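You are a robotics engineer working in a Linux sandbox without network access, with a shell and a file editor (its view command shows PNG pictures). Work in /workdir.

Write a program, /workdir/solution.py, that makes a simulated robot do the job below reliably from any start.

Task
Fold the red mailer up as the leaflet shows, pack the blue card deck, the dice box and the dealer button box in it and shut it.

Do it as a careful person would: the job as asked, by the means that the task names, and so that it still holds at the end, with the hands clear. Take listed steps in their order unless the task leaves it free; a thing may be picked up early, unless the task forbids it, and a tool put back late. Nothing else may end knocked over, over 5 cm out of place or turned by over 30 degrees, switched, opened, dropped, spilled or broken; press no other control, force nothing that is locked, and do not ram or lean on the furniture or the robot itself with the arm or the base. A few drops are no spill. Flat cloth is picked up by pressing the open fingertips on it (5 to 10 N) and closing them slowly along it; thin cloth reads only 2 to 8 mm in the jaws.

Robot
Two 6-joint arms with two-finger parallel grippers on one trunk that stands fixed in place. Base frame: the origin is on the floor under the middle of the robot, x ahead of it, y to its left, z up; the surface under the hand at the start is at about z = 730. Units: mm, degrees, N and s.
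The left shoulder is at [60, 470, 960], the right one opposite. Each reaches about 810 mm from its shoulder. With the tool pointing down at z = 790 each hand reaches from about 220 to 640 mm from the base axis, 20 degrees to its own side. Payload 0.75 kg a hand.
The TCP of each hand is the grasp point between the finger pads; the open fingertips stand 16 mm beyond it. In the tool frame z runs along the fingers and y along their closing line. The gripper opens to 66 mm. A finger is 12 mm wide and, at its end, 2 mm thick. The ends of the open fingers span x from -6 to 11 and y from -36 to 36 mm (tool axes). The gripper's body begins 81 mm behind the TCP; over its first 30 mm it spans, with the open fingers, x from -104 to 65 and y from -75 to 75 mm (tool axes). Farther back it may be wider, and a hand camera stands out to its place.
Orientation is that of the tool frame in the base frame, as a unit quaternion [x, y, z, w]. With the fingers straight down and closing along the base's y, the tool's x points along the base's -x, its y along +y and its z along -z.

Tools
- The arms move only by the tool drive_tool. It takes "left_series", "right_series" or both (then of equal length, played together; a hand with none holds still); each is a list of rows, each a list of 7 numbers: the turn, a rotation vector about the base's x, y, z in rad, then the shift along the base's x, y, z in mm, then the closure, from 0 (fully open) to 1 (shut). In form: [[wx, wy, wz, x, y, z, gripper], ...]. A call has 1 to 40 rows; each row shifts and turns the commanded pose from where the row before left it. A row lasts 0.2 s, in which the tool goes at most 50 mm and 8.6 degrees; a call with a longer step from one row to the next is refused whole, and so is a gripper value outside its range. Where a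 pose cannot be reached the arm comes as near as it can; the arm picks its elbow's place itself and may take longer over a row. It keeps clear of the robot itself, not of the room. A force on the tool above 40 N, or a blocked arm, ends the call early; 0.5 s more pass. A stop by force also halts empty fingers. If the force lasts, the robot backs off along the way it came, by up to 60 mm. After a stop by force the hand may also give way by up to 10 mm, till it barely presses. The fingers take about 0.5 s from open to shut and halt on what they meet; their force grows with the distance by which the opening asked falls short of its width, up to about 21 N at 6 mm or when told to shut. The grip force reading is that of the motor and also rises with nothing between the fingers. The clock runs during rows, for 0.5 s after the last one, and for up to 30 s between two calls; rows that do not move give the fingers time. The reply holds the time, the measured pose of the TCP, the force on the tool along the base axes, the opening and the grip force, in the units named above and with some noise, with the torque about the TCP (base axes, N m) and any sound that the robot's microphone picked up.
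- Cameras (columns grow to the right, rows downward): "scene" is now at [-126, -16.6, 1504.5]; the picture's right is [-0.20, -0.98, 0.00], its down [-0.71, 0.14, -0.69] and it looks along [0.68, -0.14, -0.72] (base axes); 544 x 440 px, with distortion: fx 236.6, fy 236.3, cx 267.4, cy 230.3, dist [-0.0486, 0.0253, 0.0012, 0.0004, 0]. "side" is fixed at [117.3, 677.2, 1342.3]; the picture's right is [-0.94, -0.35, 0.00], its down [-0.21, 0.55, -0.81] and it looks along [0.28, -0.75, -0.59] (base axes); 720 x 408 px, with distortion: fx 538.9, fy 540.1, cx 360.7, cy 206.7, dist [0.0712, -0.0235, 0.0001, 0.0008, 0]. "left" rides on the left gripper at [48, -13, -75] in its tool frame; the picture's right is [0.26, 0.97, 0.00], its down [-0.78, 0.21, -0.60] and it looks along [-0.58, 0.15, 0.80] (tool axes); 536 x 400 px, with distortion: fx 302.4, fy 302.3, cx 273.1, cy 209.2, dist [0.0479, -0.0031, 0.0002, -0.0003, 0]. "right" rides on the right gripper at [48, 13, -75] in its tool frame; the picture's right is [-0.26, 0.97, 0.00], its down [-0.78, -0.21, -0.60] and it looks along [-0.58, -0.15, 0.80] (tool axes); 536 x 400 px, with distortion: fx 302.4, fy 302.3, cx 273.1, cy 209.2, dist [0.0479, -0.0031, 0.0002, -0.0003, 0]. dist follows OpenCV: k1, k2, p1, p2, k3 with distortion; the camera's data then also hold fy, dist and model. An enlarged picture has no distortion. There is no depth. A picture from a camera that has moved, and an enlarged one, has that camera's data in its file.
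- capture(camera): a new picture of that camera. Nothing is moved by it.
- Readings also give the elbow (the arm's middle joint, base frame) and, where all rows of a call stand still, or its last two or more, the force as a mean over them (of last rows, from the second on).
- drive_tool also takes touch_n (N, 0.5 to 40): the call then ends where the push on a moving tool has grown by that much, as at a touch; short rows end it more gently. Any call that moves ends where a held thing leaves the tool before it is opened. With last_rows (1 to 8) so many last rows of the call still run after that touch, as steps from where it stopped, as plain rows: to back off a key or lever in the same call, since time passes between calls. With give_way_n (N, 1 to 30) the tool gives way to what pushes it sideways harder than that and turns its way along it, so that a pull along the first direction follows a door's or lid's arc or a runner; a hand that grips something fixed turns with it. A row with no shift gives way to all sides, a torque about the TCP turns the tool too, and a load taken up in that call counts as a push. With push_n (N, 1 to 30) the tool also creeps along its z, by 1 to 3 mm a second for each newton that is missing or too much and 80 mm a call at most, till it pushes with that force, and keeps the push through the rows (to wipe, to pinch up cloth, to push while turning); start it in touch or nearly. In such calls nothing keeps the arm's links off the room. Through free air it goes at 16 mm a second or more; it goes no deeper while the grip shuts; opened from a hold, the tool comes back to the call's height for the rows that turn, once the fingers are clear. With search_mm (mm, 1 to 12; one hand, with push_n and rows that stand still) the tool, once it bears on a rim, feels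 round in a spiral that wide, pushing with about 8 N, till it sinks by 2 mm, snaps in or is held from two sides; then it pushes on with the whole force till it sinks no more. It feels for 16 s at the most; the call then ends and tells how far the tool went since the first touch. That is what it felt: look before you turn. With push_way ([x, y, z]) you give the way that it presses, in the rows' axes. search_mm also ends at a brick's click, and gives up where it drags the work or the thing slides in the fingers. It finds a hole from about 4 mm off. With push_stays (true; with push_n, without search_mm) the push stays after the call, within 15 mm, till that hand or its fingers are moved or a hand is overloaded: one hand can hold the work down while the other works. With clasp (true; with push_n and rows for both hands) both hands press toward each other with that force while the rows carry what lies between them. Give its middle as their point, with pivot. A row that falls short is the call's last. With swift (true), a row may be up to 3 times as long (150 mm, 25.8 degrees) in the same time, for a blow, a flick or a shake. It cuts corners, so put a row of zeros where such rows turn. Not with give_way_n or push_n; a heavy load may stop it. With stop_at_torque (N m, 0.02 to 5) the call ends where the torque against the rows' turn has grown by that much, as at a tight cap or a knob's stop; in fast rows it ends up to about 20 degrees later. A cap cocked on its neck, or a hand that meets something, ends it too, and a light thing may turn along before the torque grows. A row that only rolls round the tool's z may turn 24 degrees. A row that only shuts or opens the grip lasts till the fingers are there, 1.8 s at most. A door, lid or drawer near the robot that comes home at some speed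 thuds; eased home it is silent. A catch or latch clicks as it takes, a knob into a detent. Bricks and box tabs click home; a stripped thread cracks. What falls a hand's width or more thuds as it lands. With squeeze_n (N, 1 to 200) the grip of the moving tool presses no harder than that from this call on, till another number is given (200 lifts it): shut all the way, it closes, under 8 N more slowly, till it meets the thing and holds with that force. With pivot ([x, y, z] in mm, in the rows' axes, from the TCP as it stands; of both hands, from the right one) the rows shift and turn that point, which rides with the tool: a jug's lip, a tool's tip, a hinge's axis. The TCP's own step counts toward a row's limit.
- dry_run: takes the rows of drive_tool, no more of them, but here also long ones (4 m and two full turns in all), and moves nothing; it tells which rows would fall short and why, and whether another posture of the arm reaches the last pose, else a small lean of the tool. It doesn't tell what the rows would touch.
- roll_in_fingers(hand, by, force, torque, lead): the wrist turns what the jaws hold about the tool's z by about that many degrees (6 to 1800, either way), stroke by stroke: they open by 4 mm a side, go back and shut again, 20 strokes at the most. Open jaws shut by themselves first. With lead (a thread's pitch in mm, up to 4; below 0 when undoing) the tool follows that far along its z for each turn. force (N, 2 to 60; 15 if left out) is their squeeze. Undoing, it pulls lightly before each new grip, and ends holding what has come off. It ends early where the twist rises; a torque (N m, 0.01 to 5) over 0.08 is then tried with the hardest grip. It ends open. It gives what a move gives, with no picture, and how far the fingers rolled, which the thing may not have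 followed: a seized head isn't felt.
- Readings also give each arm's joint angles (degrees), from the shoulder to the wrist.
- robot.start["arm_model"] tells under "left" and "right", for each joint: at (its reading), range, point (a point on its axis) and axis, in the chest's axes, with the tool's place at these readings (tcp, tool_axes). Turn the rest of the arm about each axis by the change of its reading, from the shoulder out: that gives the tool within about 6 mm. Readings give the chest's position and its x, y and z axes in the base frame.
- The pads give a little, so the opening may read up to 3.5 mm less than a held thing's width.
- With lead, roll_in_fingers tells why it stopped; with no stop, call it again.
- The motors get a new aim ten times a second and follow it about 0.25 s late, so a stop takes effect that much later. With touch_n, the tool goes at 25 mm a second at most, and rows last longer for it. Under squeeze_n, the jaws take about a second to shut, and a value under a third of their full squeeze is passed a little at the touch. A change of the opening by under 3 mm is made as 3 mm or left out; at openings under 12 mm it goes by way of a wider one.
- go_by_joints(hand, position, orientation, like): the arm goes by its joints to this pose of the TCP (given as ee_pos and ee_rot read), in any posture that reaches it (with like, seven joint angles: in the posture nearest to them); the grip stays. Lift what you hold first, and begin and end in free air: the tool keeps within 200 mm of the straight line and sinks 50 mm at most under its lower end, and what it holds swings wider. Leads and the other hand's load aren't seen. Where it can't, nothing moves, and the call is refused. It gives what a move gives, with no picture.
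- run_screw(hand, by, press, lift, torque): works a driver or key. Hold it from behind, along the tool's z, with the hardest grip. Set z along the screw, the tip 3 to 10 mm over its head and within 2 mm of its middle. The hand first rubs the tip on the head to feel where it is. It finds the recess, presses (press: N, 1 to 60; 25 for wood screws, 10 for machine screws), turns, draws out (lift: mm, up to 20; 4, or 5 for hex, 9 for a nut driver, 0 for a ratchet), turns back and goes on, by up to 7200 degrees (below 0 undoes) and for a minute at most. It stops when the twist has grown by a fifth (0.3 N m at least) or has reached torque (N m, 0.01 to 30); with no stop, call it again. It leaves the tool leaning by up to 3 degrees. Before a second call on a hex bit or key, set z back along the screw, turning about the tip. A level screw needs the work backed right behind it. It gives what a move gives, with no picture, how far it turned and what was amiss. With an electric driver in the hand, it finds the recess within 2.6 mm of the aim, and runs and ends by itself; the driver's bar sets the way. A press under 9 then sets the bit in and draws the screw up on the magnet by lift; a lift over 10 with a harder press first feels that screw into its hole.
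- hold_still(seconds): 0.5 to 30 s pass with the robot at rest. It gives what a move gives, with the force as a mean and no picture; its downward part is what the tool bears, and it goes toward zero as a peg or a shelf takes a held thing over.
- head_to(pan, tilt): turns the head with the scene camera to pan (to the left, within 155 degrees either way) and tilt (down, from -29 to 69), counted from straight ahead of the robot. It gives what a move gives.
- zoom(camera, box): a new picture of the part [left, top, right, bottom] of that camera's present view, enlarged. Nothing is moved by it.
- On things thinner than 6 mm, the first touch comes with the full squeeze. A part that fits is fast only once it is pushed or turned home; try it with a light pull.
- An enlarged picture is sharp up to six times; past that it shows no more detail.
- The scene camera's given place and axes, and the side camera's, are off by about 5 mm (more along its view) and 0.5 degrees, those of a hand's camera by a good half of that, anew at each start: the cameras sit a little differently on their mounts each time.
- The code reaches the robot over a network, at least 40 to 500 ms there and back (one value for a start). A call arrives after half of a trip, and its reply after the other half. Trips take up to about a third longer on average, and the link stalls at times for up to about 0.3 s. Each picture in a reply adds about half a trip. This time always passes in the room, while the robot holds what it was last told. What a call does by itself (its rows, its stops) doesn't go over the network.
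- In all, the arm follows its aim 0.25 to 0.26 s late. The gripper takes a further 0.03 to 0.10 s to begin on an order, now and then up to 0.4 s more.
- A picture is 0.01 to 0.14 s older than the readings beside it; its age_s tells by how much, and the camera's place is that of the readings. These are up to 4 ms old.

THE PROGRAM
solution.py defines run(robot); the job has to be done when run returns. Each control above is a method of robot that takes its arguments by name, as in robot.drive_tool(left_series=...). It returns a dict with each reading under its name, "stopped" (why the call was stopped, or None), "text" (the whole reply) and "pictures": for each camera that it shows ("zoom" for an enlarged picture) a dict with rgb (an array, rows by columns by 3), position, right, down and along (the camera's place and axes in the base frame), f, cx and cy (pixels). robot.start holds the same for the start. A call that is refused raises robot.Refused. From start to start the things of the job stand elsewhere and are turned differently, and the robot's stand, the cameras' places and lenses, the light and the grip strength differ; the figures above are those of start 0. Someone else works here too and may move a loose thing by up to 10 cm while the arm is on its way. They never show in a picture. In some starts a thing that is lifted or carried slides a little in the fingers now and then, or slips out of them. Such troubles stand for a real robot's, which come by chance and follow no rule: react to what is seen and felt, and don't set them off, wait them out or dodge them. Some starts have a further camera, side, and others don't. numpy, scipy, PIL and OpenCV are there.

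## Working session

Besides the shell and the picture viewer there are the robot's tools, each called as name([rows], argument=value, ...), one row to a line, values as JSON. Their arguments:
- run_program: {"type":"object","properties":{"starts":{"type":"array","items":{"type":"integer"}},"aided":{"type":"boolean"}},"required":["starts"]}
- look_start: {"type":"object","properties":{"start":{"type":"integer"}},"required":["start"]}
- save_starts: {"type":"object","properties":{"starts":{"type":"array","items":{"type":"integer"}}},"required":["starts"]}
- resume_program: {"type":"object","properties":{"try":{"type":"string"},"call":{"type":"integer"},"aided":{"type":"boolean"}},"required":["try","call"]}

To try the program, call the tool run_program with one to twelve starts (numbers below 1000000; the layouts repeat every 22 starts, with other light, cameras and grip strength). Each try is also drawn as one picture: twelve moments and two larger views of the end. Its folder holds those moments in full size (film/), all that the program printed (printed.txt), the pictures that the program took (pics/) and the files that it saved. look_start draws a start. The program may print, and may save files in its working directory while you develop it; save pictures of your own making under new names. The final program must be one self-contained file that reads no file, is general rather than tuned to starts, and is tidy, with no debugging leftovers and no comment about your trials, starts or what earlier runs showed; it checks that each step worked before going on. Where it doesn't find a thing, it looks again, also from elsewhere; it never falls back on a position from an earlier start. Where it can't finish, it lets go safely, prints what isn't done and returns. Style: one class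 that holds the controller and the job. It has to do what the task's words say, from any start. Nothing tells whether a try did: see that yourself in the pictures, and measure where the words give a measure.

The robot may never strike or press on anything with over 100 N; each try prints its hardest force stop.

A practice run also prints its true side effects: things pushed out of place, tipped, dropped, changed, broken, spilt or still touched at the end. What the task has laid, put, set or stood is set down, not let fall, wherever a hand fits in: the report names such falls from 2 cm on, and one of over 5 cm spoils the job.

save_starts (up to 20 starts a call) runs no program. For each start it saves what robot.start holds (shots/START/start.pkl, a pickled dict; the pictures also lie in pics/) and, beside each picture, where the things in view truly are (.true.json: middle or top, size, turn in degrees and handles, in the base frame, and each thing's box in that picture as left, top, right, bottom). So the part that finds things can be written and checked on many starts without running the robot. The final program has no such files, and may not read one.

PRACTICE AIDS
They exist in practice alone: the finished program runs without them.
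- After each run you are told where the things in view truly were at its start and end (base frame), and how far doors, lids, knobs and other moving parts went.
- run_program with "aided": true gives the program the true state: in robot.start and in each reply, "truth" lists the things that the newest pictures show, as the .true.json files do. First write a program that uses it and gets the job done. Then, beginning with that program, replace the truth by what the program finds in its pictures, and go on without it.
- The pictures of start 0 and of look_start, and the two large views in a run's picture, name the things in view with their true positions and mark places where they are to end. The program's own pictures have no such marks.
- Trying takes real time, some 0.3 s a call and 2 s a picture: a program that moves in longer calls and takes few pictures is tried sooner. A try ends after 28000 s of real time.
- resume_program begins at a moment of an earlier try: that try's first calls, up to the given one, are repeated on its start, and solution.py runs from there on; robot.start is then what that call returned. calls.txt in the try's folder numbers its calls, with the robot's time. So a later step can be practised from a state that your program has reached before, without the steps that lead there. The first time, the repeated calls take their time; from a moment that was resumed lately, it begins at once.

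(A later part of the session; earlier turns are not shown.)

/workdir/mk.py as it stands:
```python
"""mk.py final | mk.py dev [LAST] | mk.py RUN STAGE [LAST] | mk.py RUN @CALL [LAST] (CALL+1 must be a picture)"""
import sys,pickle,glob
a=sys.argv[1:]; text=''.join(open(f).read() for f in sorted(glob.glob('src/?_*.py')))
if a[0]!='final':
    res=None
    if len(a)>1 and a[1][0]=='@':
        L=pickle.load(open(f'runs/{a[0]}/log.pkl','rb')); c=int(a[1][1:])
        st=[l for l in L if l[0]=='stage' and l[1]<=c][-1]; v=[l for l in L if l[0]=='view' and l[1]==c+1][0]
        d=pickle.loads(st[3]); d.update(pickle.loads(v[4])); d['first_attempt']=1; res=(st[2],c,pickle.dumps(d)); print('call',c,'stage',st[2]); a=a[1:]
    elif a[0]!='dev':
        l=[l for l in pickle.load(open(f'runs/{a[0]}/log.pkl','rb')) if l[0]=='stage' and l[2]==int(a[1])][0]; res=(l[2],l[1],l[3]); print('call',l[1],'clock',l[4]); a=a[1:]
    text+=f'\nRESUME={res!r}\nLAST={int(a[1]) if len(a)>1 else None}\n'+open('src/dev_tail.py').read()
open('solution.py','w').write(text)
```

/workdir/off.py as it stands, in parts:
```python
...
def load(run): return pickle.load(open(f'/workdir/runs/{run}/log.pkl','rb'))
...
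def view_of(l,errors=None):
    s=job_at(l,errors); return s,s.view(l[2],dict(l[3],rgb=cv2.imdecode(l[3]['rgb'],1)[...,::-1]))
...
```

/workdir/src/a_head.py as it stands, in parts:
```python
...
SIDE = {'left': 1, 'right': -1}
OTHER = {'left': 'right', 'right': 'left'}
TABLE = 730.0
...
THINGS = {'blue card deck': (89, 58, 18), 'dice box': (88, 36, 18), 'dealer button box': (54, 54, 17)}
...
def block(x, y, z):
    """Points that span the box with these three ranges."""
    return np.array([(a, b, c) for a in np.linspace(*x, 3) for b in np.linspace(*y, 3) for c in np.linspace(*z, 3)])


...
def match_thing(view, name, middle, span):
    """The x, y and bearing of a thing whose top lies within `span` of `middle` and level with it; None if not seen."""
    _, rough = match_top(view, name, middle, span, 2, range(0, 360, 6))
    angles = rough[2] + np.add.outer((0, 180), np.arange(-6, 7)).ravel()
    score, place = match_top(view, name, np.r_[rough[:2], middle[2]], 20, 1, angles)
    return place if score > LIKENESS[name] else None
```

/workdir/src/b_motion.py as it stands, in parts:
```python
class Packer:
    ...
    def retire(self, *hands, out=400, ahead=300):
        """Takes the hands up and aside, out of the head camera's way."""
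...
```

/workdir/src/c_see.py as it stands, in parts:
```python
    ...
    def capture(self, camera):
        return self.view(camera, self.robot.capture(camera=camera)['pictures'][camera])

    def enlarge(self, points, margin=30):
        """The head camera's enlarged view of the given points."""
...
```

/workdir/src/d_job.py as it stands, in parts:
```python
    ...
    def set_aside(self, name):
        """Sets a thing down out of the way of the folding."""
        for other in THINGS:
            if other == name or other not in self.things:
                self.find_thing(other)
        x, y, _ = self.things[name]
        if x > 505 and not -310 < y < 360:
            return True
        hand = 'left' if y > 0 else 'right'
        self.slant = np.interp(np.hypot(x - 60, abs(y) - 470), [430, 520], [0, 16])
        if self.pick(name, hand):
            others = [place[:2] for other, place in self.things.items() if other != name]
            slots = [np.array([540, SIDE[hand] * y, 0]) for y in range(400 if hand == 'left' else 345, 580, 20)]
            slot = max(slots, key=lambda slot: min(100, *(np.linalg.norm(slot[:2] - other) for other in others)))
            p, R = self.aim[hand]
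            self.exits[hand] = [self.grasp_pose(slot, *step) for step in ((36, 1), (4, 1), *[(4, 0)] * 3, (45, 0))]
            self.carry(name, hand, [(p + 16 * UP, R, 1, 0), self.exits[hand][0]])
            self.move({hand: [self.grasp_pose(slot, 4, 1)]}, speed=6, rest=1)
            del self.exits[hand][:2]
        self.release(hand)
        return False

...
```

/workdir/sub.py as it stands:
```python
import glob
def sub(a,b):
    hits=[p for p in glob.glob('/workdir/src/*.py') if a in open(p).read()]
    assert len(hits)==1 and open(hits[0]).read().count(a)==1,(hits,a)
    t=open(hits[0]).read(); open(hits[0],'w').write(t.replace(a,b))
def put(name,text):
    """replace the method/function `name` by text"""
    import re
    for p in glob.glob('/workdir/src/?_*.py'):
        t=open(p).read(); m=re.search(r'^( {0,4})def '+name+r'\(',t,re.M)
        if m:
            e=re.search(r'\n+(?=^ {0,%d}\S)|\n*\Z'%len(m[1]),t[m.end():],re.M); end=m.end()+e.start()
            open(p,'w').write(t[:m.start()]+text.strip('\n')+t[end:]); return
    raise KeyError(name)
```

resume_program(try="073_start70", call=48, aided=true)

```text
start 70: the program ran to its end; ended at 205 s after 55 calls; force stops 0; side effects: none; picture: runs/075_start70/film.png
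truly, at the start (base frame, mm): red mailer middle [273.0, -51.0, 731.0], turned -110.0 degrees; blue card deck middle [570.0, 262.0, 739.0], turned -48.0 degrees; red mailer inside top [277.0, -52.0, 733.0], turned -110.0 degrees; dice box middle [559.0, -289.0, 739.0], turned 116.0 degrees; dealer button box middle [305.0, -308.0, 738.0], turned 23.0 degrees; red mailer left outer wall middle [319.0, 74.0, 731.0], turned to -0.0 degrees (shut 90.0, open 0.0); red mailer left wall top middle [331.0, 109.0, 731.0], turned to 0.0 degrees (shut 90.0, open 0.0); red mailer left inner wall middle [344.0, 143.0, 731.0], turned to 0.0 degrees (shut 90.0, open 0.0); red mailer left back ear middle [401.0, 32.0, 731.0], turned to 0.0 degrees (shut 90.0, open 0.0); red mailer right lid wing middle [408.0, -220.0, 731.0], turned to 0.0 degrees (shut 90.0, open 0.0); red mailer left front ear middle [229.0, 95.0, 731.0], turned to -0.0 degrees (shut 90.0, open 0.0); red mailer right back ear middle [318.0, -196.0, 731.0], turned to 0.0 degrees (shut 90.0, open 0.0); red mailer back wall middle [361.0, -83.0, 731.0], turned to -0.0 degrees (shut 90.0, open 0.0); red mailer left lid wing middle [485.0, -8.0, 731.0], turned to 0.0 degrees (shut 90.0, open 0.0); red mailer front wall middle [186.0, -19.0, 731.0], turned to 0.0 degrees (shut 90.0, open 0.0); red mailer lid middle [447.0, -114.0, 731.0], turned to -0.0 degrees (shut 90.0, open 0.0)
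truly, at the end (base frame, mm): red mailer middle [273.0, -51.0, 731.0], turned -110.0 degrees; blue card deck middle [529.0, 398.0, 739.0], turned -90.0 degrees; red mailer inside top [277.0, -52.0, 733.0], turned -110.0 degrees; dice box middle [527.0, -345.0, 739.0], turned 180.0 degrees; dealer button box middle [528.0, -462.0, 738.0], turned -1.0 degrees; red mailer right inner wall middle [203.0, -245.0, 731.0], turned to 0.0 degrees (shut 90.0, open 0.0); red mailer right wall top middle [215.0, -210.0, 731.0], turned to 0.0 degrees (shut 90.0, open 0.0); red mailer right back ear middle [318.0, -196.0, 731.0], turned to 0.0 degrees (shut 90.0, open 0.0); red mailer right lid wing middle [408.0, -220.0, 731.0], turned to 0.0 degrees (shut 90.0, open 0.0); red mailer right outer wall middle [228.0, -175.0, 731.0], turned to -0.0 degrees (shut 90.0, open 0.0); red mailer left inner wall middle [344.0, 143.0, 731.0], turned to 0.0 degrees (shut 90.0, open 0.0); red mailer left wall top middle [331.0, 109.0, 731.0], turned to 0.0 degrees (shut 90.0, open 0.0); red mailer right front ear middle [146.0, -133.0, 731.0], turned to -0.0 degrees (shut 90.0, open 0.0); red mailer left front ear middle [229.0, 95.0, 731.0], turned to -0.0 degrees (shut 90.0, open 0.0); red mailer back wall middle [361.0, -83.0, 731.0], turned to -0.0 degrees (shut 90.0, open 0.0); red mailer lid middle [447.0, -114.0, 731.0], turned to -0.0 degrees (shut 90.0, open 0.0)
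truly, parts that move: red mailer left outer wall turns from 90 (shut) to 0 (open) degrees: -0 at the start, -0 to -0 on the way, -0 at the end; red mailer left wall top turns from 90 (shut) to 0 (open) degrees: 0 at the start, 0 to 0 on the way, 0 at the end; red mailer left inner wall turns from 90 (shut) to 0 (open) degrees: 0 at the start, 0 to 0 on the way, 0 at the end; red mailer left back ear turns from 90 (shut) to 0 (open) degrees: 0 at the start, 0 to 0 on the way, 0 at the end; red mailer right lid wing turns from 90 (shut) to 0 (open) degrees: 0 at the start, 0 to 0 on the way, 0 at the end; red mailer left front ear turns from 90 (shut) to 0 (open) degrees: -0 at the start, -0 to -0 on the way, -0 at the end; red mailer right back ear turns from 90 (shut) to 0 (open) degrees: 0 at the start, 0 to 0 on the way, 0 at the end; red mailer back wall turns from 90 (shut) to 0 (open) degrees: -0 at the start, -0 to -0 on the way, -0 at the end
```

```bash
cd /workdir && cut -c1-200 runs/075_start70/say.txt; cp -r src old/src_075
```

```text
== 1 setting the blue card deck aside call 48 real 0
49 found blue card deck [666.5 248.4  32. ] ([657.0, 247.0, 739.0], -59.0, 0)
55 found blue card deck [618.7 269.2  33. ] ([610.0, 269.0, 739.0], -58.0, 0)
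70 found blue card deck [537. 399.   0.] ([529.0, 398.0, 739.0], -90.0, 0)
== 2 setting the dice box aside call 70 real 25
71 found dice box [ 571.5 -289.3  116. ] ([559.0, -289.0, 739.0], 116.0, 0)
88 found dice box [ 540. -346.  180.] ([527.0, -345.0, 739.0], 180.0, 0)
== 3 setting the dealer button box aside call 88 real 45
89 found dealer button box [ 316.8 -309.7   22. ] ([305.0, -308.0, 738.0], 23.0, 0)
103 found dealer button box [ 541. -463.    0.] ([528.0, -462.0, 738.0], -1.0, 0)
== END call 103 real 61
```

View /workdir/runs/075_start70/film.png

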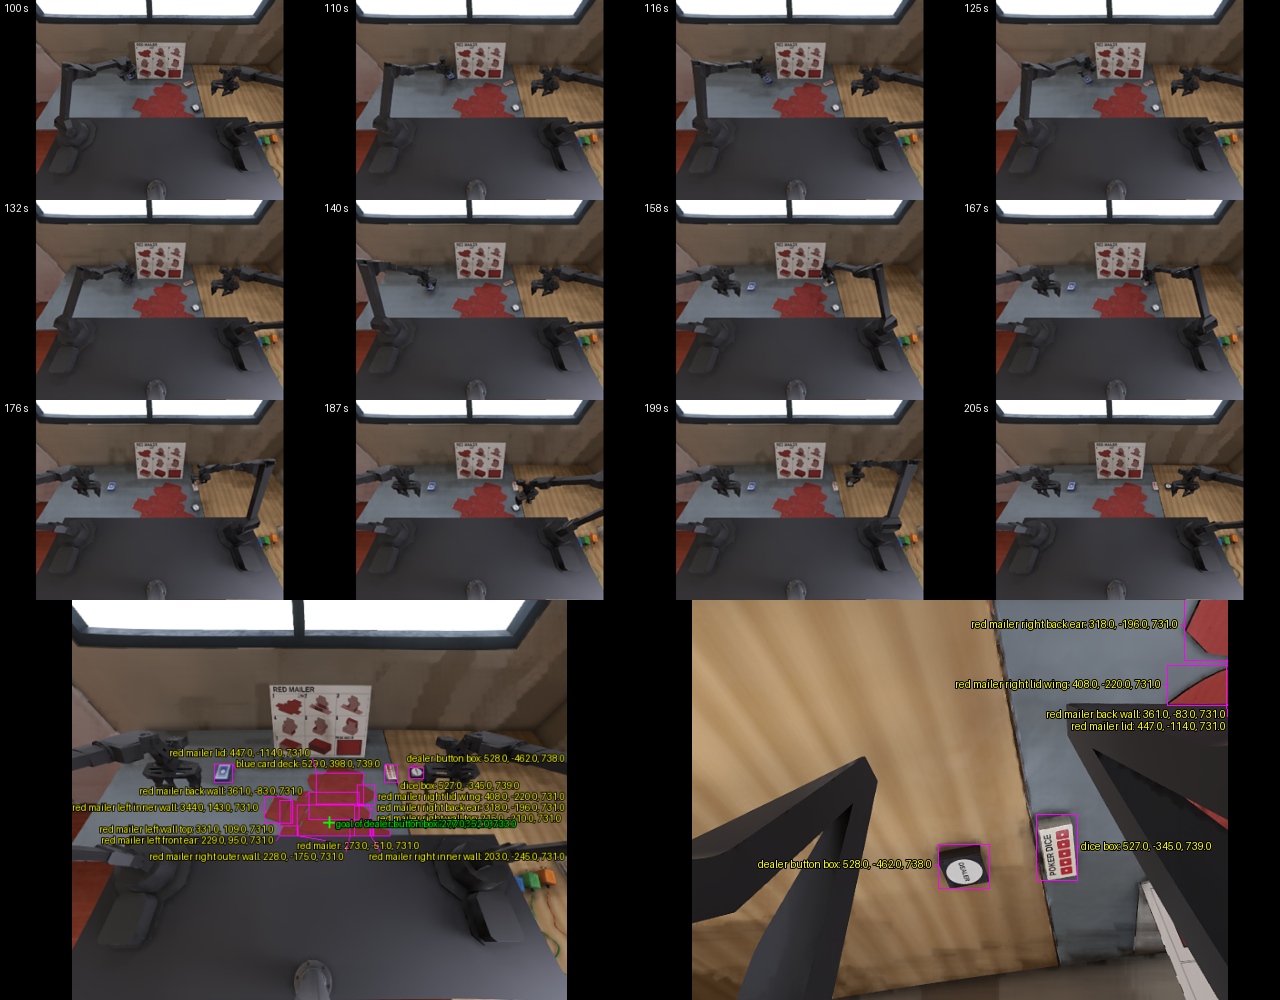

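```bash
cd /workdir && cat off.py && cat xp.py && python - <<'E'
from sub import *
put('find_thing', '''
    def search_views(self, hands, level):
        """Views of each hand's side of the table: from the head, then with the hands elsewhere and from them too."""
        for k, (out, ahead) in enumerate(((500, 230), (180, 250), (330, 400), (400, 300))):
            for hand in hands:
                yield hand, self.enlarge(block((200, 660), (-30 * SIDE[hand], 640 * SIDE[hand]), (level, level)), 0)
                if k:
                    yield hand, self.capture(hand)
            self.retire(*SIDE, out=out, ahead=ahead)

    def find_thing(self, name):
        """Searches the table for a thing, first on the side where it was last seen; gives its x, y and bearing."""
        top = TABLE + THINGS[name][2]
        first = 'left' if name not in self.things or self.things[name][1] > 0 else 'right'
        for hand, view in self.search_views((first, OTHER[first]), top):
            place = match_thing(view, name, np.array([400, 300 * SIDE[hand], top]), 340)
            if place is not None:
                self.things[name] = place
                return place
        raise RuntimeError(f'the {name} is not found')
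''')
E
cat x/things_eval.py | head -40
```

```text
"""Offline tools: replay of logged views."""
import glob,pickle,sys,time
RESUME=LAST=None
exec(compile(''.join(open(f).read() for f in sorted(glob.glob('/workdir/src/?_*.py')))+open('/workdir/src/dev_tail.py').read(),'solution.py','exec'))
def load(run): return pickle.load(open(f'/workdir/runs/{run}/log.pkl','rb'))
def job_at(l,errors=None):
    s=Packer.__new__(Packer); s.leaflet=None; s.__dict__.update(pickle.loads(l[4])); s.now=l[5]
    if errors is not None: s.errors=errors
    return s
def view_of(l,errors=None):
    s=job_at(l,errors); return s,s.view(l[2],dict(l[3],rgb=cv2.imdecode(l[3]['rgb'],1)[...,::-1]))
def views(run): return {l[1]:l for l in load(run) if l[0]=='view'}
def overlay(v,x=None,tag='',k=2):
    im=v['rgb'].clip(0,255).astype('u1')[...,::-1].copy(); im=cv2.resize(im,None,fx=k,fy=k,interpolation=cv2.INTER_CUBIC)
    c=cv2.resize((v['clear']>.5).astype('u1'),None,fx=k,fy=k,interpolation=cv2.INTER_NEAREST); cv2.drawContours(im,cv2.findContours(c,cv2.RETR_LIST,cv2.CHAIN_APPROX_NONE)[0],-1,(255,120,0),1)
    if x is not None:
        _,at,_,seen=draw_mailer(v,x); pc,tg,nm,_=match_edges(v,x,1,4); P=lambda p:tuple(np.round(np.clip(p,-9e3,9e3)*k+(k-1)/2).astype(int).tolist())
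        for p in project(v,at[seen]): cv2.circle(im,P(p),1,(0,255,255),-1)
        for p in tg: cv2.circle(im,P(p),1,(0,255,0),-1)
    cv2.putText(im,str(tag),(8,28),0,1,(255,255,255),2)
    return im
def sheet(ims,cols=3,w=600):
    H=int(w*.82); out=np.zeros((H*((len(ims)+cols-1)//cols),w*cols,3),'u1')
    for i,im in enumerate(ims):
        im=cv2.resize(im,(w,min(H,int(im.shape[0]*w/im.shape[1]))),interpolation=cv2.INTER_AREA); out[i//cols*H:][:im.shape[0],i%cols*w:][:,:w]=im
    cv2.imwrite('/tmp/a.png',out)
if __name__=='__main__':
    V=views(sys.argv[1]); ims=[]
    for c in sys.argv[2:]:
        l=V[int(c)]; s,v=view_of(l); nxt=[m for m in load(sys.argv[1]) if m[0]=='move' and m[1]>int(c)]
        ims.append(overlay(v,nxt[0][6] if nxt else s.state,c))
    sheet(ims,min(3,len(ims)),600 if len(ims)>2 else 800)
"""xp.py RUN STAGE FILE : dev build resumed at a stage, with FILE's experiment(s) run instead of the plan"""
import sys,subprocess
subprocess.run(['python','mk.py',*sys.argv[1:3]])
open('solution.py','a').write('\n'+open(sys.argv[3]).read()+'''
def run(robot):
    s = Dev(robot); first, s.robot.calls, blob = RESUME; s.__dict__.update(pickle.loads(blob))
    try: experiment(s)
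    except Exception: s.say(traceback.format_exc()[-700:])
    pickle.dump(s.log, open('log.pkl', 'wb'))
''')
import sys; sys.path.insert(0,'/workdir')
from off import *
S=pickle.load(open('/tmp/things.pkl','rb')); R={}
def both(v,n,middle,span):
    cs,c=match_top(v,n,middle,span,2,range(0,360,6))
    return cs,*match_top(v,n,np.r_[c[:2],middle[2]],20,1,c[2]+np.add.outer((0,180),np.arange(-6,7)).ravel())
for e in S:
    v=e['view']; n=e['name']; t=time.time(); scene=v['camera']=='scene'
    cs,sc,p=both(v,n,e['top'],300 if scene and not e['inbox'] else 40); dt=time.time()-t
    m=dict(v,clear=v['clear'].copy()); L,W,_=THINGS[n]
    cv2.fillConvexPoly(m['clear'],cv2.convexHull(np.round(project(v,block((-L/2-3,L/2+3),(-W/2-3,W/2+3),(0,0))@rot_z(np.radians(e['yaw'])).T+e['top'])).astype('i4')),0)
    fs,fs2,_=both(m,n,e['top'],300 if scene else 90)
    R.setdefault((n,v['camera'],bool(e['inbox'])),[]).append((cs,sc,fs,fs2,np.linalg.norm(p[:2]-e['top'][:2]),abs(wrap(p[2]-e['yaw'],90 if L==W else 180)),dt))
    r=R[(n,v['camera'],bool(e['inbox']))][-1]
    if r[4]>13.5 or r[5]>3.5 or sc<LIKENESS[n]+.06 or fs2>LIKENESS[n]-.06: print('BAD',e['run'],e['call'],n,np.round(np.array(r)*100))
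np.set_printoptions(precision=2)
for k,r in sorted(R.items()): r=np.array(r); print(k,len(r),'true min',r[:,:2].min(0),'false max',r[:,2:4].max(0),'err',r[:,4:].max(0))
```

```bash
cd /workdir && python - <<'E'
from sub import *
sub("""        first = 'left' if name not in self.things or self.things[name][1] > 0 else 'right'
""","""        leftward = self.things[name][1] > 0 if name in self.things else name == 'blue card deck'
        first = 'left' if leftward else 'right'
""")
E
python - <<'E'
from off import *
for run in ('073_start70','073_start66','073_start84'):
    L=load(run); V=[l for l in L if l[0]=='view' and l[2] in SIDE]
    st=[l for l in L if l[0]=='stage'][1]; err=pickle.loads(st[3])['errors']
    for l in V[:14:3]+V[14:20:2]:
        s,v=view_of(l,err); out=[]
        for n in THINGS:
            t=time.time(); p=match_thing(v,n,np.array([400,300*SIDE[l[2]],TABLE+THINGS[n][2]]),340)
            T=[t for t in l[6] or [] if t['name']==n]
            out.append((n[:6],None if p is None else p.round().tolist(),T and T[0]['centre'][:2]))
        print(run[4:],l[1],l[2],out,round(time.time()-t,1))
E
```

```text
start70 7 left [('blue c', None, [570.0, 262.0]), ('dice b', None, [559.0, -289.0]), ('dealer', None, [305.0, -308.0])] 2.7
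start70 13 left [('blue c', None, [570.0, 262.0]), ('dice b', None, [559.0, -289.0]), ('dealer', None, [305.0, -308.0])] 2.8
start70 19 left [('blue c', None, [570.0, 262.0]), ('dice b', None, [559.0, -289.0]), ('dealer', None, [305.0, -308.0])] 3.6
start70 26 right [('blue c', None, [570.0, 262.0]), ('dice b', [571.0, -290.0, 116.0], [559.0, -289.0]), ('dealer', None, [305.0, -308.0])] 3.3
start70 32 right [('blue c', None, [570.0, 262.0]), ('dice b', None, [559.0, -289.0]), ('dealer', None, [305.0, -308.0])] 2.6
start70 43 left [('blue c', [580.0, 263.0, 42.0], [570.0, 262.0]), ('dice b', None, [559.0, -289.0]), ('dealer', None, [305.0, -308.0])] 2.7
start70 51 left [('blue c', [669.0, 248.0, 32.0], [657.0, 247.0]), ('dice b', None, [559.0, -289.0]), ('dealer', None, [305.0, -308.0])] 2.7
start70 66 left [('blue c', [682.0, 238.0, 33.0], [668.0, 237.0]), ('dice b', None, [559.0, -289.0]), ('dealer', None, [305.0, -308.0])] 2.7
start66 7 left [('blue c', None, [551.0, 269.0]), ('dice b', None, [527.0, -208.0]), ('dealer', None, [532.0, -305.0])] 2.7
start66 13 left [('blue c', None, [551.0, 269.0]), ('dice b', None, [527.0, -208.0]), ('dealer', None, [532.0, -305.0])] 2.6
start66 19 left [('blue c', None, [551.0, 269.0]), ('dice b', None, [527.0, -208.0]), ('dealer', None, [532.0, -305.0])] 2.9
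start66 26 right [('blue c', None, [551.0, 269.0]), ('dice b', [529.0, -209.0, 27.0], [527.0, -208.0]), ('dealer', None, [532.0, -305.0])] 3.1
start66 32 right [('blue c', None, [551.0, 269.0]), ('dice b', None, [527.0, -208.0]), ('dealer', None, [532.0, -305.0])] 3.3
start66 43 left [('blue c', [553.0, 270.0, 169.0], [551.0, 269.0]), ('dice b', None, [527.0, -208.0]), ('dealer', None, [532.0, -305.0])] 2.6
start66 58 right [('blue c', None, [536.0, 401.0]), ('dice b', [530.0, -208.0, 27.0], [527.0, -208.0]), ('dealer', [536.0, -306.0, 79.0], [532.0, -305.0])] 3.9
start66 76 right [('blue c', None, [536.0, 401.0]), ('dice b', None, [537.0, -423.0]), ('dealer', [536.0, -306.0, 79.0], [532.0, -305.0])] 2.6
start84 7 left [('blue c', None, [513.0, 262.0]), ('dice b', None, [578.0, -252.0]), ('dealer', None, [402.0, -305.0])] 2.4
start84 13 left [('blue c', None, [513.0, 262.0]), ('dice b', None, [578.0, -252.0]), ('dealer', None, [402.0, -305.0])] 2.6
start84 19 left [('blue c', None, [513.0, 262.0]), ('dice b', None, [578.0, -252.0]), ('dealer', None, [402.0, -305.0])] 3.0
start84 26 right [('blue c', None, [513.0, 262.0]), ('dice b', [579.0, -252.0, 326.0], [578.0, -252.0]), ('dealer', None, [402.0, -305.0])] 2.4
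start84 32 right [('blue c', None, [513.0, 262.0]), ('dice b', None, [578.0, -252.0]), ('dealer', None, [402.0, -305.0])] 2.4
start84 43 left [('blue c', [513.0, 262.0, 215.0], [513.0, 262.0]), ('dice b', None, [578.0, -252.0]), ('dealer', None, [402.0, -305.0])] 2.4
start84 58 right [('blue c', None, [534.0, 402.0]), ('dice b', [578.0, -253.0, 326.0], [578.0, -252.0]), ('dealer', None, [402.0, -305.0])] 2.4
start84 75 right [('blue c', None, [534.0, 402.0]), ('dice b', None, [539.0, -344.0]), ('dealer', [402.0, -306.0, 133.0], [402.0, -305.0])] 2.5
```

```bash
cd /workdir && python mk.py final && awk 'length>120' solution.py | wc -l && wc -l solution.py && python -m pyflakes solution.py 2>&1 | head; grep -n "print\|open(\|pickle\|truth" solution.py; python mock.py 3 | tail -1; cp solution.py old/final_076.py; rm -rf old/src_075; cp -r src old/src_076
```

```text
0
1748 solution.py
python3.13: No module named pyflakes
438:    """The slopes of the print on a thing's top and the edges of its outline, its length along the columns."""
1742:                print(f'Stopped: {trouble}. Not done: ' + ', '.join(name for name, _ in plan[k:]) + '.')
1744:        print('The mailer is folded, packed and shut.')
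== end [358.   0.   0.] t 1018
```

run_program(starts=[20,21,89,93,95,97,101,103,105,107,108,109])

```text
start 20: the program ran to its end; ended at 1207 s after 464 calls; force stops 0; side effects: none; picture: runs/076_start20/film.png
truly, at the start (base frame, mm): red mailer middle [272.0, -11.0, 731.0], turned -86.0 degrees; blue card deck middle [454.0, 244.0, 739.0], turned 160.0 degrees; red mailer inside top [276.0, -11.0, 733.0], turned -86.0 degrees; dice box middle [560.0, -228.0, 739.0], turned -46.0 degrees; dealer button box middle [440.0, -202.0, 738.0], turned 30.0 degrees; red mailer right inner wall middle [286.0, -217.0, 731.0], turned to 0.0 degrees (shut 90.0, open 0.0); red mailer right wall top middle [284.0, -181.0, 731.0], turned to 0.0 degrees (shut 90.0, open 0.0); red mailer right back ear middle [372.0, -126.0, 731.0], turned to 0.0 degrees (shut 90.0, open 0.0); red mailer right outer wall middle [281.0, -143.0, 731.0], turned to -0.0 degrees (shut 90.0, open 0.0); red mailer left outer wall middle [263.0, 121.0, 731.0], turned to -0.0 degrees (shut 90.0, open 0.0); red mailer right lid wing middle [464.0, -111.0, 731.0], turned to 0.0 degrees (shut 90.0, open 0.0); red mailer left wall top middle [261.0, 158.0, 731.0], turned to 0.0 degrees (shut 90.0, open 0.0); red mailer left back ear middle [355.0, 116.0, 731.0], turned to 0.0 degrees (shut 90.0, open 0.0); red mailer left front ear middle [172.0, 104.0, 731.0], turned to -0.0 degrees (shut 90.0, open 0.0); red mailer right front ear middle [189.0, -138.0, 731.0], turned to -0.0 degrees (shut 90.0, open 0.0); red mailer back wall middle [365.0, -5.0, 731.0], turned to -0.0 degrees (shut 90.0, open 0.0)
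truly, at the end (base frame, mm): red mailer middle [368.0, 5.0, 731.0], turned -89.0 degrees; blue card deck middle [368.0, 33.0, 742.0], turned 91.0 degrees; red mailer inside top [372.0, 5.0, 733.0], turned -89.0 degrees; dice box middle [367.0, -34.0, 742.0], turned -1.0 degrees; dealer button box middle [369.0, 35.0, 759.0], turned 1.0 degrees; red mailer left wall top middle [366.0, 100.0, 799.0], turned to 93.7 degrees (shut 90.0, open 0.0); red mailer right wall top middle [369.0, -90.0, 799.0], turned to 92.4 degrees (shut 90.0, open 0.0); red mailer left front ear middle [333.0, 100.0, 764.0], turned to 89.5 degrees (shut 90.0, open 0.0); red mailer left outer wall middle [366.0, 104.0, 766.0], turned to 89.6 degrees (shut 90.0, open 0.0); red mailer right front ear middle [336.0, -90.0, 764.0], turned to 89.5 degrees (shut 90.0, open 0.0); red mailer left inner wall middle [366.0, 97.0, 766.0], turned to 85.6 degrees (shut 90.0, open 0.0); red mailer right outer wall middle [369.0, -93.0, 766.0], turned to 89.6 degrees (shut 90.0, open 0.0); red mailer left lid wing middle [368.0, 91.0, 772.0], turned to 92.8 degrees (shut 90.0, open 0.0); red mailer left back ear middle [398.0, 101.0, 764.0], turned to 89.5 degrees (shut 90.0, open 0.0); red mailer right inner wall middle [369.0, -86.0, 766.0], turned to 87.0 degrees (shut 90.0, open 0.0); red mailer right lid wing middle [369.0, -78.0, 772.0], turned to 98.7 degrees (shut 90.0, open 0.0)
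truly, parts that move: red mailer right inner wall turns from 90 (shut) to 0 (open) degrees: 0 at the start, -0.1 to 110.7 on the way, 87 at the end; red mailer right wall top turns from 90 (shut) to 0 (open) degrees: 0 at the start, -0.8 to 99.9 on the way, 92.4 at the end; red mailer right back ear turns from 90 (shut) to 0 (open) degrees: 0 at the start, -16.5 to 159.5 on the way, 89.5 at the end; red mailer right outer wall turns from 90 (shut) to 0 (open) degrees: -0 at the start, -0.1 to 90.4 on the way, 89.6 at the end; red mailer left outer wall turns from 90 (shut) to 0 (open) degrees: -0 at the start, -0 to 90.4 on the way, 89.6 at the end; red mailer right lid wing turns from 90 (shut) to 0 (open) degrees: 0 at the start, -0.3 to 172 on the way, 98.7 at the end; red mailer left wall top turns from 90 (shut) to 0 (open) degrees: 0 at the start, -1.3 to 99.8 on the way, 93.7 at the end; red mailer left back ear turns from 90 (shut) to 0 (open) degrees: 0 at the start, -16.5 to 157.3 on the way, 89.5 at the end
The mailer is folded, packed and shut.

start 21: the program ran to its end; ended at 1196 s after 467 calls; force stops 0; side effects: none; picture: runs/076_start21/film.png
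truly, at the start (base frame, mm): red mailer middle [307.0, -73.0, 731.0], turned -113.0 degrees; blue card deck middle [485.0, 153.0, 739.0], turned -135.0 degrees; red mailer inside top [311.0, -75.0, 733.0], turned -113.0 degrees; dice box middle [560.0, -341.0, 739.0], turned 73.0 degrees; dealer button box middle [416.0, -405.0, 738.0], turned -39.0 degrees; red mailer right lid wing middle [434.0, -248.0, 731.0], turned to 0.0 degrees (shut 90.0, open 0.0); red mailer right back ear middle [345.0, -220.0, 731.0], turned to 0.0 degrees (shut 90.0, open 0.0); red mailer left front ear middle [269.0, 74.0, 731.0], turned to -0.0 degrees (shut 90.0, open 0.0); red mailer left outer wall middle [358.0, 49.0, 731.0], turned to -0.0 degrees (shut 90.0, open 0.0); red mailer front wall middle [221.0, -37.0, 731.0], turned to 0.0 degrees (shut 90.0, open 0.0); red mailer right inner wall middle [227.0, -264.0, 731.0], turned to 0.0 degrees (shut 90.0, open 0.0); red mailer left wall top middle [372.0, 84.0, 731.0], turned to 0.0 degrees (shut 90.0, open 0.0); red mailer right wall top middle [242.0, -230.0, 731.0], turned to 0.0 degrees (shut 90.0, open 0.0); red mailer tuck flap middle [558.0, -178.0, 731.0], turned to -0.0 degrees (shut 90.0, open 0.0); red mailer left inner wall middle [386.0, 118.0, 731.0], turned to 0.0 degrees (shut 90.0, open 0.0); red mailer lid middle [477.0, -144.0, 731.0], turned to -0.0 degrees (shut 90.0, open 0.0)
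truly, at the end (base frame, mm): red mailer middle [362.0, 7.0, 731.0], turned -93.0 degrees; blue card deck middle [365.0, 37.0, 742.0], turned -93.0 degrees; red mailer inside top [366.0, 7.0, 733.0], turned -93.0 degrees; dice box middle [360.0, -31.0, 742.0], turned -3.0 degrees; dealer button box middle [369.0, 34.0, 759.0], turned -4.0 degrees; red mailer left wall top middle [367.0, 102.0, 799.0], turned to 93.7 degrees (shut 90.0, open 0.0); red mailer left front ear middle [334.0, 104.0, 764.0], turned to 89.5 degrees (shut 90.0, open 0.0); red mailer left outer wall middle [367.0, 105.0, 766.0], turned to 89.6 degrees (shut 90.0, open 0.0); red mailer right wall top middle [358.0, -88.0, 799.0], turned to 92.6 degrees (shut 90.0, open 0.0); red mailer left inner wall middle [367.0, 98.0, 766.0], turned to 85.7 degrees (shut 90.0, open 0.0); red mailer left lid wing middle [368.0, 93.0, 772.0], turned to 92.8 degrees (shut 90.0, open 0.0); red mailer left back ear middle [399.0, 100.0, 764.0], turned to 89.5 degrees (shut 90.0, open 0.0); red mailer right outer wall middle [357.0, -91.0, 766.0], turned to 89.6 degrees (shut 90.0, open 0.0); red mailer right front ear middle [325.0, -86.0, 764.0], turned to 89.5 degrees (shut 90.0, open 0.0); red mailer right inner wall middle [358.0, -84.0, 766.0], turned to 86.8 degrees (shut 90.0, open 0.0); red mailer right back ear middle [390.0, -90.0, 764.0], turned to 89.5 degrees (shut 90.0, open 0.0)
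truly, parts that move: red mailer right lid wing turns from 90 (shut) to 0 (open) degrees: 0 at the start, -0.4 to 172 on the way, 99 at the end; red mailer right back ear turns from 90 (shut) to 0 (open) degrees: 0 at the start, -18.7 to 158.6 on the way, 89.5 at the end; red mailer left front ear turns from 90 (shut) to 0 (open) degrees: -0 at the start, -68.6 to 163.9 on the way, 89.5 at the end; red mailer left outer wall turns from 90 (shut) to 0 (open) degrees: -0 at the start, -0.1 to 90.4 on the way, 89.6 at the end; red mailer front wall turns from 90 (shut) to 0 (open) degrees: 0 at the start, 0 to 158.4 on the way, 89.3 at the end; red mailer right inner wall turns from 90 (shut) to 0 (open) degrees: 0 at the start, -0.1 to 111.1 on the way, 86.8 at the end; red mailer left wall top turns from 90 (shut) to 0 (open) degrees: 0 at the start, -0.5 to 99.8 on the way, 93.7 at the end; red mailer right wall top turns from 90 (shut) to 0 (open) degrees: 0 at the start, -0.6 to 99.7 on the way, 92.6 at the end
The mailer is folded, packed and shut.

start 89: the program ran to its end; ended at 1097 s after 483 calls; force stops 0; side effects: none; picture: runs/076_start89/film.png
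truly, at the start (base frame, mm): red mailer middle [331.0, -42.0, 731.0], turned -110.0 degrees; blue card deck middle [550.0, 212.0, 739.0], turned 22.0 degrees; red mailer inside top [335.0, -44.0, 733.0], turned -110.0 degrees; dice box middle [580.0, -295.0, 739.0], turned 27.0 degrees; dealer button box middle [440.0, -313.0, 738.0], turned -1.0 degrees; red mailer left outer wall middle [377.0, 82.0, 731.0], turned to -0.0 degrees (shut 90.0, open 0.0); red mailer left wall top middle [390.0, 117.0, 731.0], turned to 0.0 degrees (shut 90.0, open 0.0); red mailer left front ear middle [288.0, 103.0, 731.0], turned to -0.0 degrees (shut 90.0, open 0.0); red mailer left inner wall middle [403.0, 152.0, 731.0], turned to 0.0 degrees (shut 90.0, open 0.0); red mailer left back ear middle [460.0, 40.0, 731.0], turned to 0.0 degrees (shut 90.0, open 0.0); red mailer right back ear middle [375.0, -188.0, 731.0], turned to 0.0 degrees (shut 90.0, open 0.0); red mailer front wall middle [245.0, -10.0, 731.0], turned to 0.0 degrees (shut 90.0, open 0.0); red mailer right wall top middle [272.0, -201.0, 731.0], turned to 0.0 degrees (shut 90.0, open 0.0); red mailer right outer wall middle [285.0, -166.0, 731.0], turned to -0.0 degrees (shut 90.0, open 0.0); red mailer right inner wall middle [260.0, -236.0, 731.0], turned to 0.0 degrees (shut 90.0, open 0.0); red mailer right lid wing middle [466.0, -212.0, 731.0], turned to 0.0 degrees (shut 90.0, open 0.0)
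truly, at the end (base frame, mm): red mailer middle [377.0, 0.0, 731.0], turned -91.0 degrees; blue card deck middle [373.0, 27.0, 742.0], turned 89.0 degrees; red mailer inside top [381.0, 0.0, 733.0], turned -91.0 degrees; dice box middle [380.0, -36.0, 742.0], turned -1.0 degrees; dealer button box middle [380.0, 29.0, 759.0], turned -2.0 degrees; red mailer left wall top middle [379.0, 96.0, 799.0], turned to 93.2 degrees (shut 90.0, open 0.0); red mailer right wall top middle [375.0, -95.0, 799.0], turned to 92.3 degrees (shut 90.0, open 0.0); red mailer left front ear middle [346.0, 96.0, 765.0], turned to 89.5 degrees (shut 90.0, open 0.0); red mailer left outer wall middle [379.0, 99.0, 766.0], turned to 89.6 degrees (shut 90.0, open 0.0); red mailer right front ear middle [342.0, -94.0, 765.0], turned to 89.5 degrees (shut 90.0, open 0.0); red mailer right outer wall middle [375.0, -98.0, 766.0], turned to 89.6 degrees (shut 90.0, open 0.0); red mailer left inner wall middle [379.0, 92.0, 766.0], turned to 86.2 degrees (shut 90.0, open 0.0); red mailer left lid wing middle [380.0, 86.0, 772.0], turned to 93.8 degrees (shut 90.0, open 0.0); red mailer right inner wall middle [375.0, -91.0, 766.0], turned to 87.1 degrees (shut 90.0, open 0.0); red mailer left back ear middle [411.0, 95.0, 764.0], turned to 89.5 degrees (shut 90.0, open 0.0); red mailer right lid wing middle [376.0, -83.0, 772.0], turned to 98.7 degrees (shut 90.0, open 0.0)
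truly, parts that move: red mailer left outer wall turns from 90 (shut) to 0 (open) degrees: -0 at the start, -0 to 90.4 on the way, 89.6 at the end; red mailer left wall top turns from 90 (shut) to 0 (open) degrees: 0 at the start, -0.6 to 100 on the way, 93.2 at the end; red mailer left front ear turns from 90 (shut) to 0 (open) degrees: -0 at the start, -63.2 to 166.1 on the way, 89.5 at the end; red mailer left inner wall turns from 90 (shut) to 0 (open) degrees: 0 at the start, -0.1 to 110.7 on the way, 86.2 at the end; red mailer left back ear turns from 90 (shut) to 0 (open) degrees: 0 at the start, -22 to 162.3 on the way, 89.5 at the end; red mailer right back ear turns from 90 (shut) to 0 (open) degrees: 0 at the start, -22 to 161.7 on the way, 89.5 at the end; red mailer front wall turns from 90 (shut) to 0 (open) degrees: 0 at the start, 0 to 156.7 on the way, 89.2 at the end; red mailer right wall top turns from 90 (shut) to 0 (open) degrees: 0 at the start, -0.9 to 98.9 on the way, 92.3 at the end
The mailer is folded, packed and shut.

start 93: the program ran to its end; ended at 1078 s after 441 calls; force stops 0; side effects: none; picture: runs/076_start93/film.png
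truly, at the start (base frame, mm): red mailer middle [291.0, -51.0, 731.0], turned -91.0 degrees; blue card deck middle [526.0, 190.0, 739.0], turned 115.0 degrees; red mailer inside top [295.0, -51.0, 733.0], turned -91.0 degrees; dice box middle [440.0, -354.0, 739.0], turned 151.0 degrees; dealer button box middle [477.0, -251.0, 738.0], turned 68.0 degrees; red mailer right back ear middle [381.0, -173.0, 731.0], turned to 0.0 degrees (shut 90.0, open 0.0); red mailer right lid wing middle [474.0, -166.0, 731.0], turned to 0.0 degrees (shut 90.0, open 0.0); red mailer left back ear middle [384.0, 69.0, 731.0], turned to 0.0 degrees (shut 90.0, open 0.0); red mailer right inner wall middle [288.0, -257.0, 731.0], turned to 0.0 degrees (shut 90.0, open 0.0); red mailer right wall top middle [289.0, -221.0, 731.0], turned to 0.0 degrees (shut 90.0, open 0.0); red mailer left outer wall middle [293.0, 82.0, 731.0], turned to -0.0 degrees (shut 90.0, open 0.0); red mailer left wall top middle [293.0, 119.0, 731.0], turned to 0.0 degrees (shut 90.0, open 0.0); red mailer right outer wall middle [289.0, -183.0, 731.0], turned to -0.0 degrees (shut 90.0, open 0.0); red mailer left inner wall middle [294.0, 156.0, 731.0], turned to 0.0 degrees (shut 90.0, open 0.0); red mailer left lid wing middle [477.0, 59.0, 731.0], turned to 0.0 degrees (shut 90.0, open 0.0); red mailer back wall middle [384.0, -52.0, 731.0], turned to -0.0 degrees (shut 90.0, open 0.0)
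truly, at the end (base frame, mm): red mailer middle [371.0, 2.0, 731.0], turned -91.0 degrees; blue card deck middle [372.0, 31.0, 742.0], turned 89.0 degrees; red mailer inside top [375.0, 2.0, 733.0], turned -91.0 degrees; dice box middle [376.0, -36.0, 742.0], turned 179.0 degrees; dealer button box middle [373.0, 29.0, 759.0], turned 90.0 degrees; red mailer left wall top middle [373.0, 97.0, 799.0], turned to 93.4 degrees (shut 90.0, open 0.0); red mailer right wall top middle [369.0, -94.0, 799.0], turned to 92.4 degrees (shut 90.0, open 0.0); red mailer left front ear middle [340.0, 97.0, 765.0], turned to 89.5 degrees (shut 90.0, open 0.0); red mailer left outer wall middle [373.0, 100.0, 766.0], turned to 89.6 degrees (shut 90.0, open 0.0); red mailer right front ear middle [336.0, -93.0, 765.0], turned to 89.5 degrees (shut 90.0, open 0.0); red mailer right outer wall middle [369.0, -97.0, 766.0], turned to 89.6 degrees (shut 90.0, open 0.0); red mailer left inner wall middle [373.0, 93.0, 766.0], turned to 86.0 degrees (shut 90.0, open 0.0); red mailer right inner wall middle [369.0, -90.0, 766.0], turned to 87.0 degrees (shut 90.0, open 0.0); red mailer left lid wing middle [374.0, 87.0, 772.0], turned to 92.4 degrees (shut 90.0, open 0.0); red mailer left back ear middle [405.0, 96.0, 764.0], turned to 89.5 degrees (shut 90.0, open 0.0); red mailer right back ear middle [401.0, -94.0, 764.0], turned to 89.5 degrees (shut 90.0, open 0.0)
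truly, parts that move: red mailer right back ear turns from 90 (shut) to 0 (open) degrees: 0 at the start, -16.9 to 159 on the way, 89.5 at the end; red mailer right lid wing turns from 90 (shut) to 0 (open) degrees: 0 at the start, -1 to 172 on the way, 100 at the end; red mailer left back ear turns from 90 (shut) to 0 (open) degrees: 0 at the start, -16.9 to 158.7 on the way, 89.5 at the end; red mailer right inner wall turns from 90 (shut) to 0 (open) degrees: 0 at the start, -0.1 to 110.5 on the way, 87 at the end; red mailer right wall top turns from 90 (shut) to 0 (open) degrees: 0 at the start, -0.9 to 99.5 on the way, 92.4 at the end; red mailer left outer wall turns from 90 (shut) to 0 (open) degrees: -0 at the start, -0 to 90.4 on the way, 89.6 at the end; red mailer left wall top turns from 90 (shut) to 0 (open) degrees: 0 at the start, -1 to 99.5 on the way, 93.4 at the end; red mailer right outer wall turns from 90 (shut) to 0 (open) degrees: -0 at the start, -0.1 to 90.4 on the way, 89.6 at the end
The mailer is folded, packed and shut.

start 95: the program ran to its end; ended at 1088 s after 475 calls; force stops 0; side effects: none; picture: runs/076_start95/film.png
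truly, at the start (base frame, mm): red mailer middle [352.0, 54.0, 731.0], turned -130.0 degrees; blue card deck middle [563.0, 269.0, 739.0], turned 141.0 degrees; red mailer inside top [355.0, 51.0, 733.0], turned -130.0 degrees; dice box middle [571.0, -299.0, 739.0], turned -64.0 degrees; dealer button box middle [320.0, -342.0, 738.0], turned 137.0 degrees; red mailer right lid wing middle [423.0, -150.0, 731.0], turned to 0.0 degrees (shut 90.0, open 0.0); red mailer front wall middle [280.0, 113.0, 731.0], turned to 0.0 degrees (shut 90.0, open 0.0); red mailer right back ear middle [345.0, -98.0, 731.0], turned to 0.0 degrees (shut 90.0, open 0.0); red mailer left front ear middle [359.0, 206.0, 731.0], turned to -0.0 degrees (shut 90.0, open 0.0); red mailer left outer wall middle [436.0, 156.0, 731.0], turned to -0.0 degrees (shut 90.0, open 0.0); red mailer back wall middle [424.0, -6.0, 731.0], turned to -0.0 degrees (shut 90.0, open 0.0); red mailer right inner wall middle [220.0, -106.0, 731.0], turned to 0.0 degrees (shut 90.0, open 0.0); red mailer left wall top middle [460.0, 185.0, 731.0], turned to 0.0 degrees (shut 90.0, open 0.0); red mailer right wall top middle [244.0, -77.0, 731.0], turned to 0.0 degrees (shut 90.0, open 0.0); red mailer right front ear middle [204.0, 19.0, 731.0], turned to -0.0 degrees (shut 90.0, open 0.0); red mailer left back ear middle [500.0, 89.0, 731.0], turned to 0.0 degrees (shut 90.0, open 0.0)
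truly, at the end (base frame, mm): red mailer middle [364.0, -1.0, 731.0], turned -92.0 degrees; blue card deck middle [368.0, 25.0, 742.0], turned 88.0 degrees; red mailer inside top [368.0, -1.0, 733.0], turned -92.0 degrees; dice box middle [369.0, -41.0, 742.0], turned -2.0 degrees; dealer button box middle [368.0, 26.0, 759.0], turned 178.0 degrees; red mailer left wall top middle [367.0, 94.0, 800.0], turned to 85.5 degrees (shut 90.0, open 0.0); red mailer right wall top middle [361.0, -96.0, 799.0], turned to 92.4 degrees (shut 90.0, open 0.0); red mailer left front ear middle [334.0, 95.0, 765.0], turned to 89.5 degrees (shut 90.0, open 0.0); red mailer left outer wall middle [367.0, 97.0, 766.0], turned to 89.6 degrees (shut 90.0, open 0.0); red mailer right front ear middle [328.0, -95.0, 765.0], turned to 89.5 degrees (shut 90.0, open 0.0); red mailer right outer wall middle [361.0, -100.0, 766.0], turned to 89.6 degrees (shut 90.0, open 0.0); red mailer left inner wall middle [367.0, 90.0, 767.0], turned to 93.9 degrees (shut 90.0, open 0.0); red mailer right inner wall middle [362.0, -93.0, 766.0], turned to 87.0 degrees (shut 90.0, open 0.0); red mailer left lid wing middle [368.0, 85.0, 772.0], turned to 92.0 degrees (shut 90.0, open 0.0); red mailer right back ear middle [393.0, -97.0, 764.0], turned to 89.5 degrees (shut 90.0, open 0.0); red mailer right lid wing middle [363.0, -85.0, 772.0], turned to 98.5 degrees (shut 90.0, open 0.0)
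truly, parts that move: red mailer right lid wing turns from 90 (shut) to 0 (open) degrees: 0 at the start, 0 to 172 on the way, 98.5 at the end; red mailer front wall turns from 90 (shut) to 0 (open) degrees: 0 at the start, 0 to 158.7 on the way, 89.2 at the end; red mailer right back ear turns from 90 (shut) to 0 (open) degrees: 0 at the start, -17 to 158 on the way, 89.5 at the end; red mailer left front ear turns from 90 (shut) to 0 (open) degrees: -0 at the start, -69.3 to 165.7 on the way, 89.5 at the end; red mailer left outer wall turns from 90 (shut) to 0 (open) degrees: -0 at the start, -0.1 to 90.4 on the way, 89.6 at the end; red mailer back wall turns from 90 (shut) to 0 (open) degrees: -0 at the start, -0.1 to 143.3 on the way, 91.1 at the end; red mailer right inner wall turns from 90 (shut) to 0 (open) degrees: 0 at the start, -0.1 to 110.1 on the way, 87 at the end; red mailer left wall top turns from 90 (shut) to 0 (open) degrees: 0 at the start, -0.6 to 99.7 on the way, 85.5 at the end
The mailer is folded, packed and shut.

start 97: the program ran to its end; ended at 1122 s after 478 calls; force stops 0; side effects: none; picture: runs/076_start97/film.png
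truly, at the start (base frame, mm): red mailer middle [313.0, -12.0, 731.0], turned -116.0 degrees; blue card deck middle [426.0, 323.0, 739.0], turned 162.0 degrees; red mailer inside top [317.0, -14.0, 733.0], turned -116.0 degrees; dice box middle [346.0, -286.0, 739.0], turned 135.0 degrees; dealer button box middle [517.0, -264.0, 738.0], turned -175.0 degrees; red mailer right back ear middle [342.0, -161.0, 731.0], turned to 0.0 degrees (shut 90.0, open 0.0); red mailer right lid wing middle [429.0, -194.0, 731.0], turned to 0.0 degrees (shut 90.0, open 0.0); red mailer right wall top middle [238.0, -164.0, 731.0], turned to 0.0 degrees (shut 90.0, open 0.0); red mailer right inner wall middle [222.0, -197.0, 731.0], turned to 0.0 degrees (shut 90.0, open 0.0); red mailer right outer wall middle [255.0, -131.0, 731.0], turned to -0.0 degrees (shut 90.0, open 0.0); red mailer back wall middle [397.0, -53.0, 731.0], turned to -0.0 degrees (shut 90.0, open 0.0); red mailer lid middle [479.0, -94.0, 731.0], turned to -0.0 degrees (shut 90.0, open 0.0); red mailer left front ear middle [285.0, 137.0, 731.0], turned to -0.0 degrees (shut 90.0, open 0.0); red mailer front wall middle [230.0, 29.0, 731.0], turned to 0.0 degrees (shut 90.0, open 0.0); red mailer left outer wall middle [372.0, 107.0, 731.0], turned to -0.0 degrees (shut 90.0, open 0.0); red mailer left wall top middle [389.0, 140.0, 731.0], turned to 0.0 degrees (shut 90.0, open 0.0)
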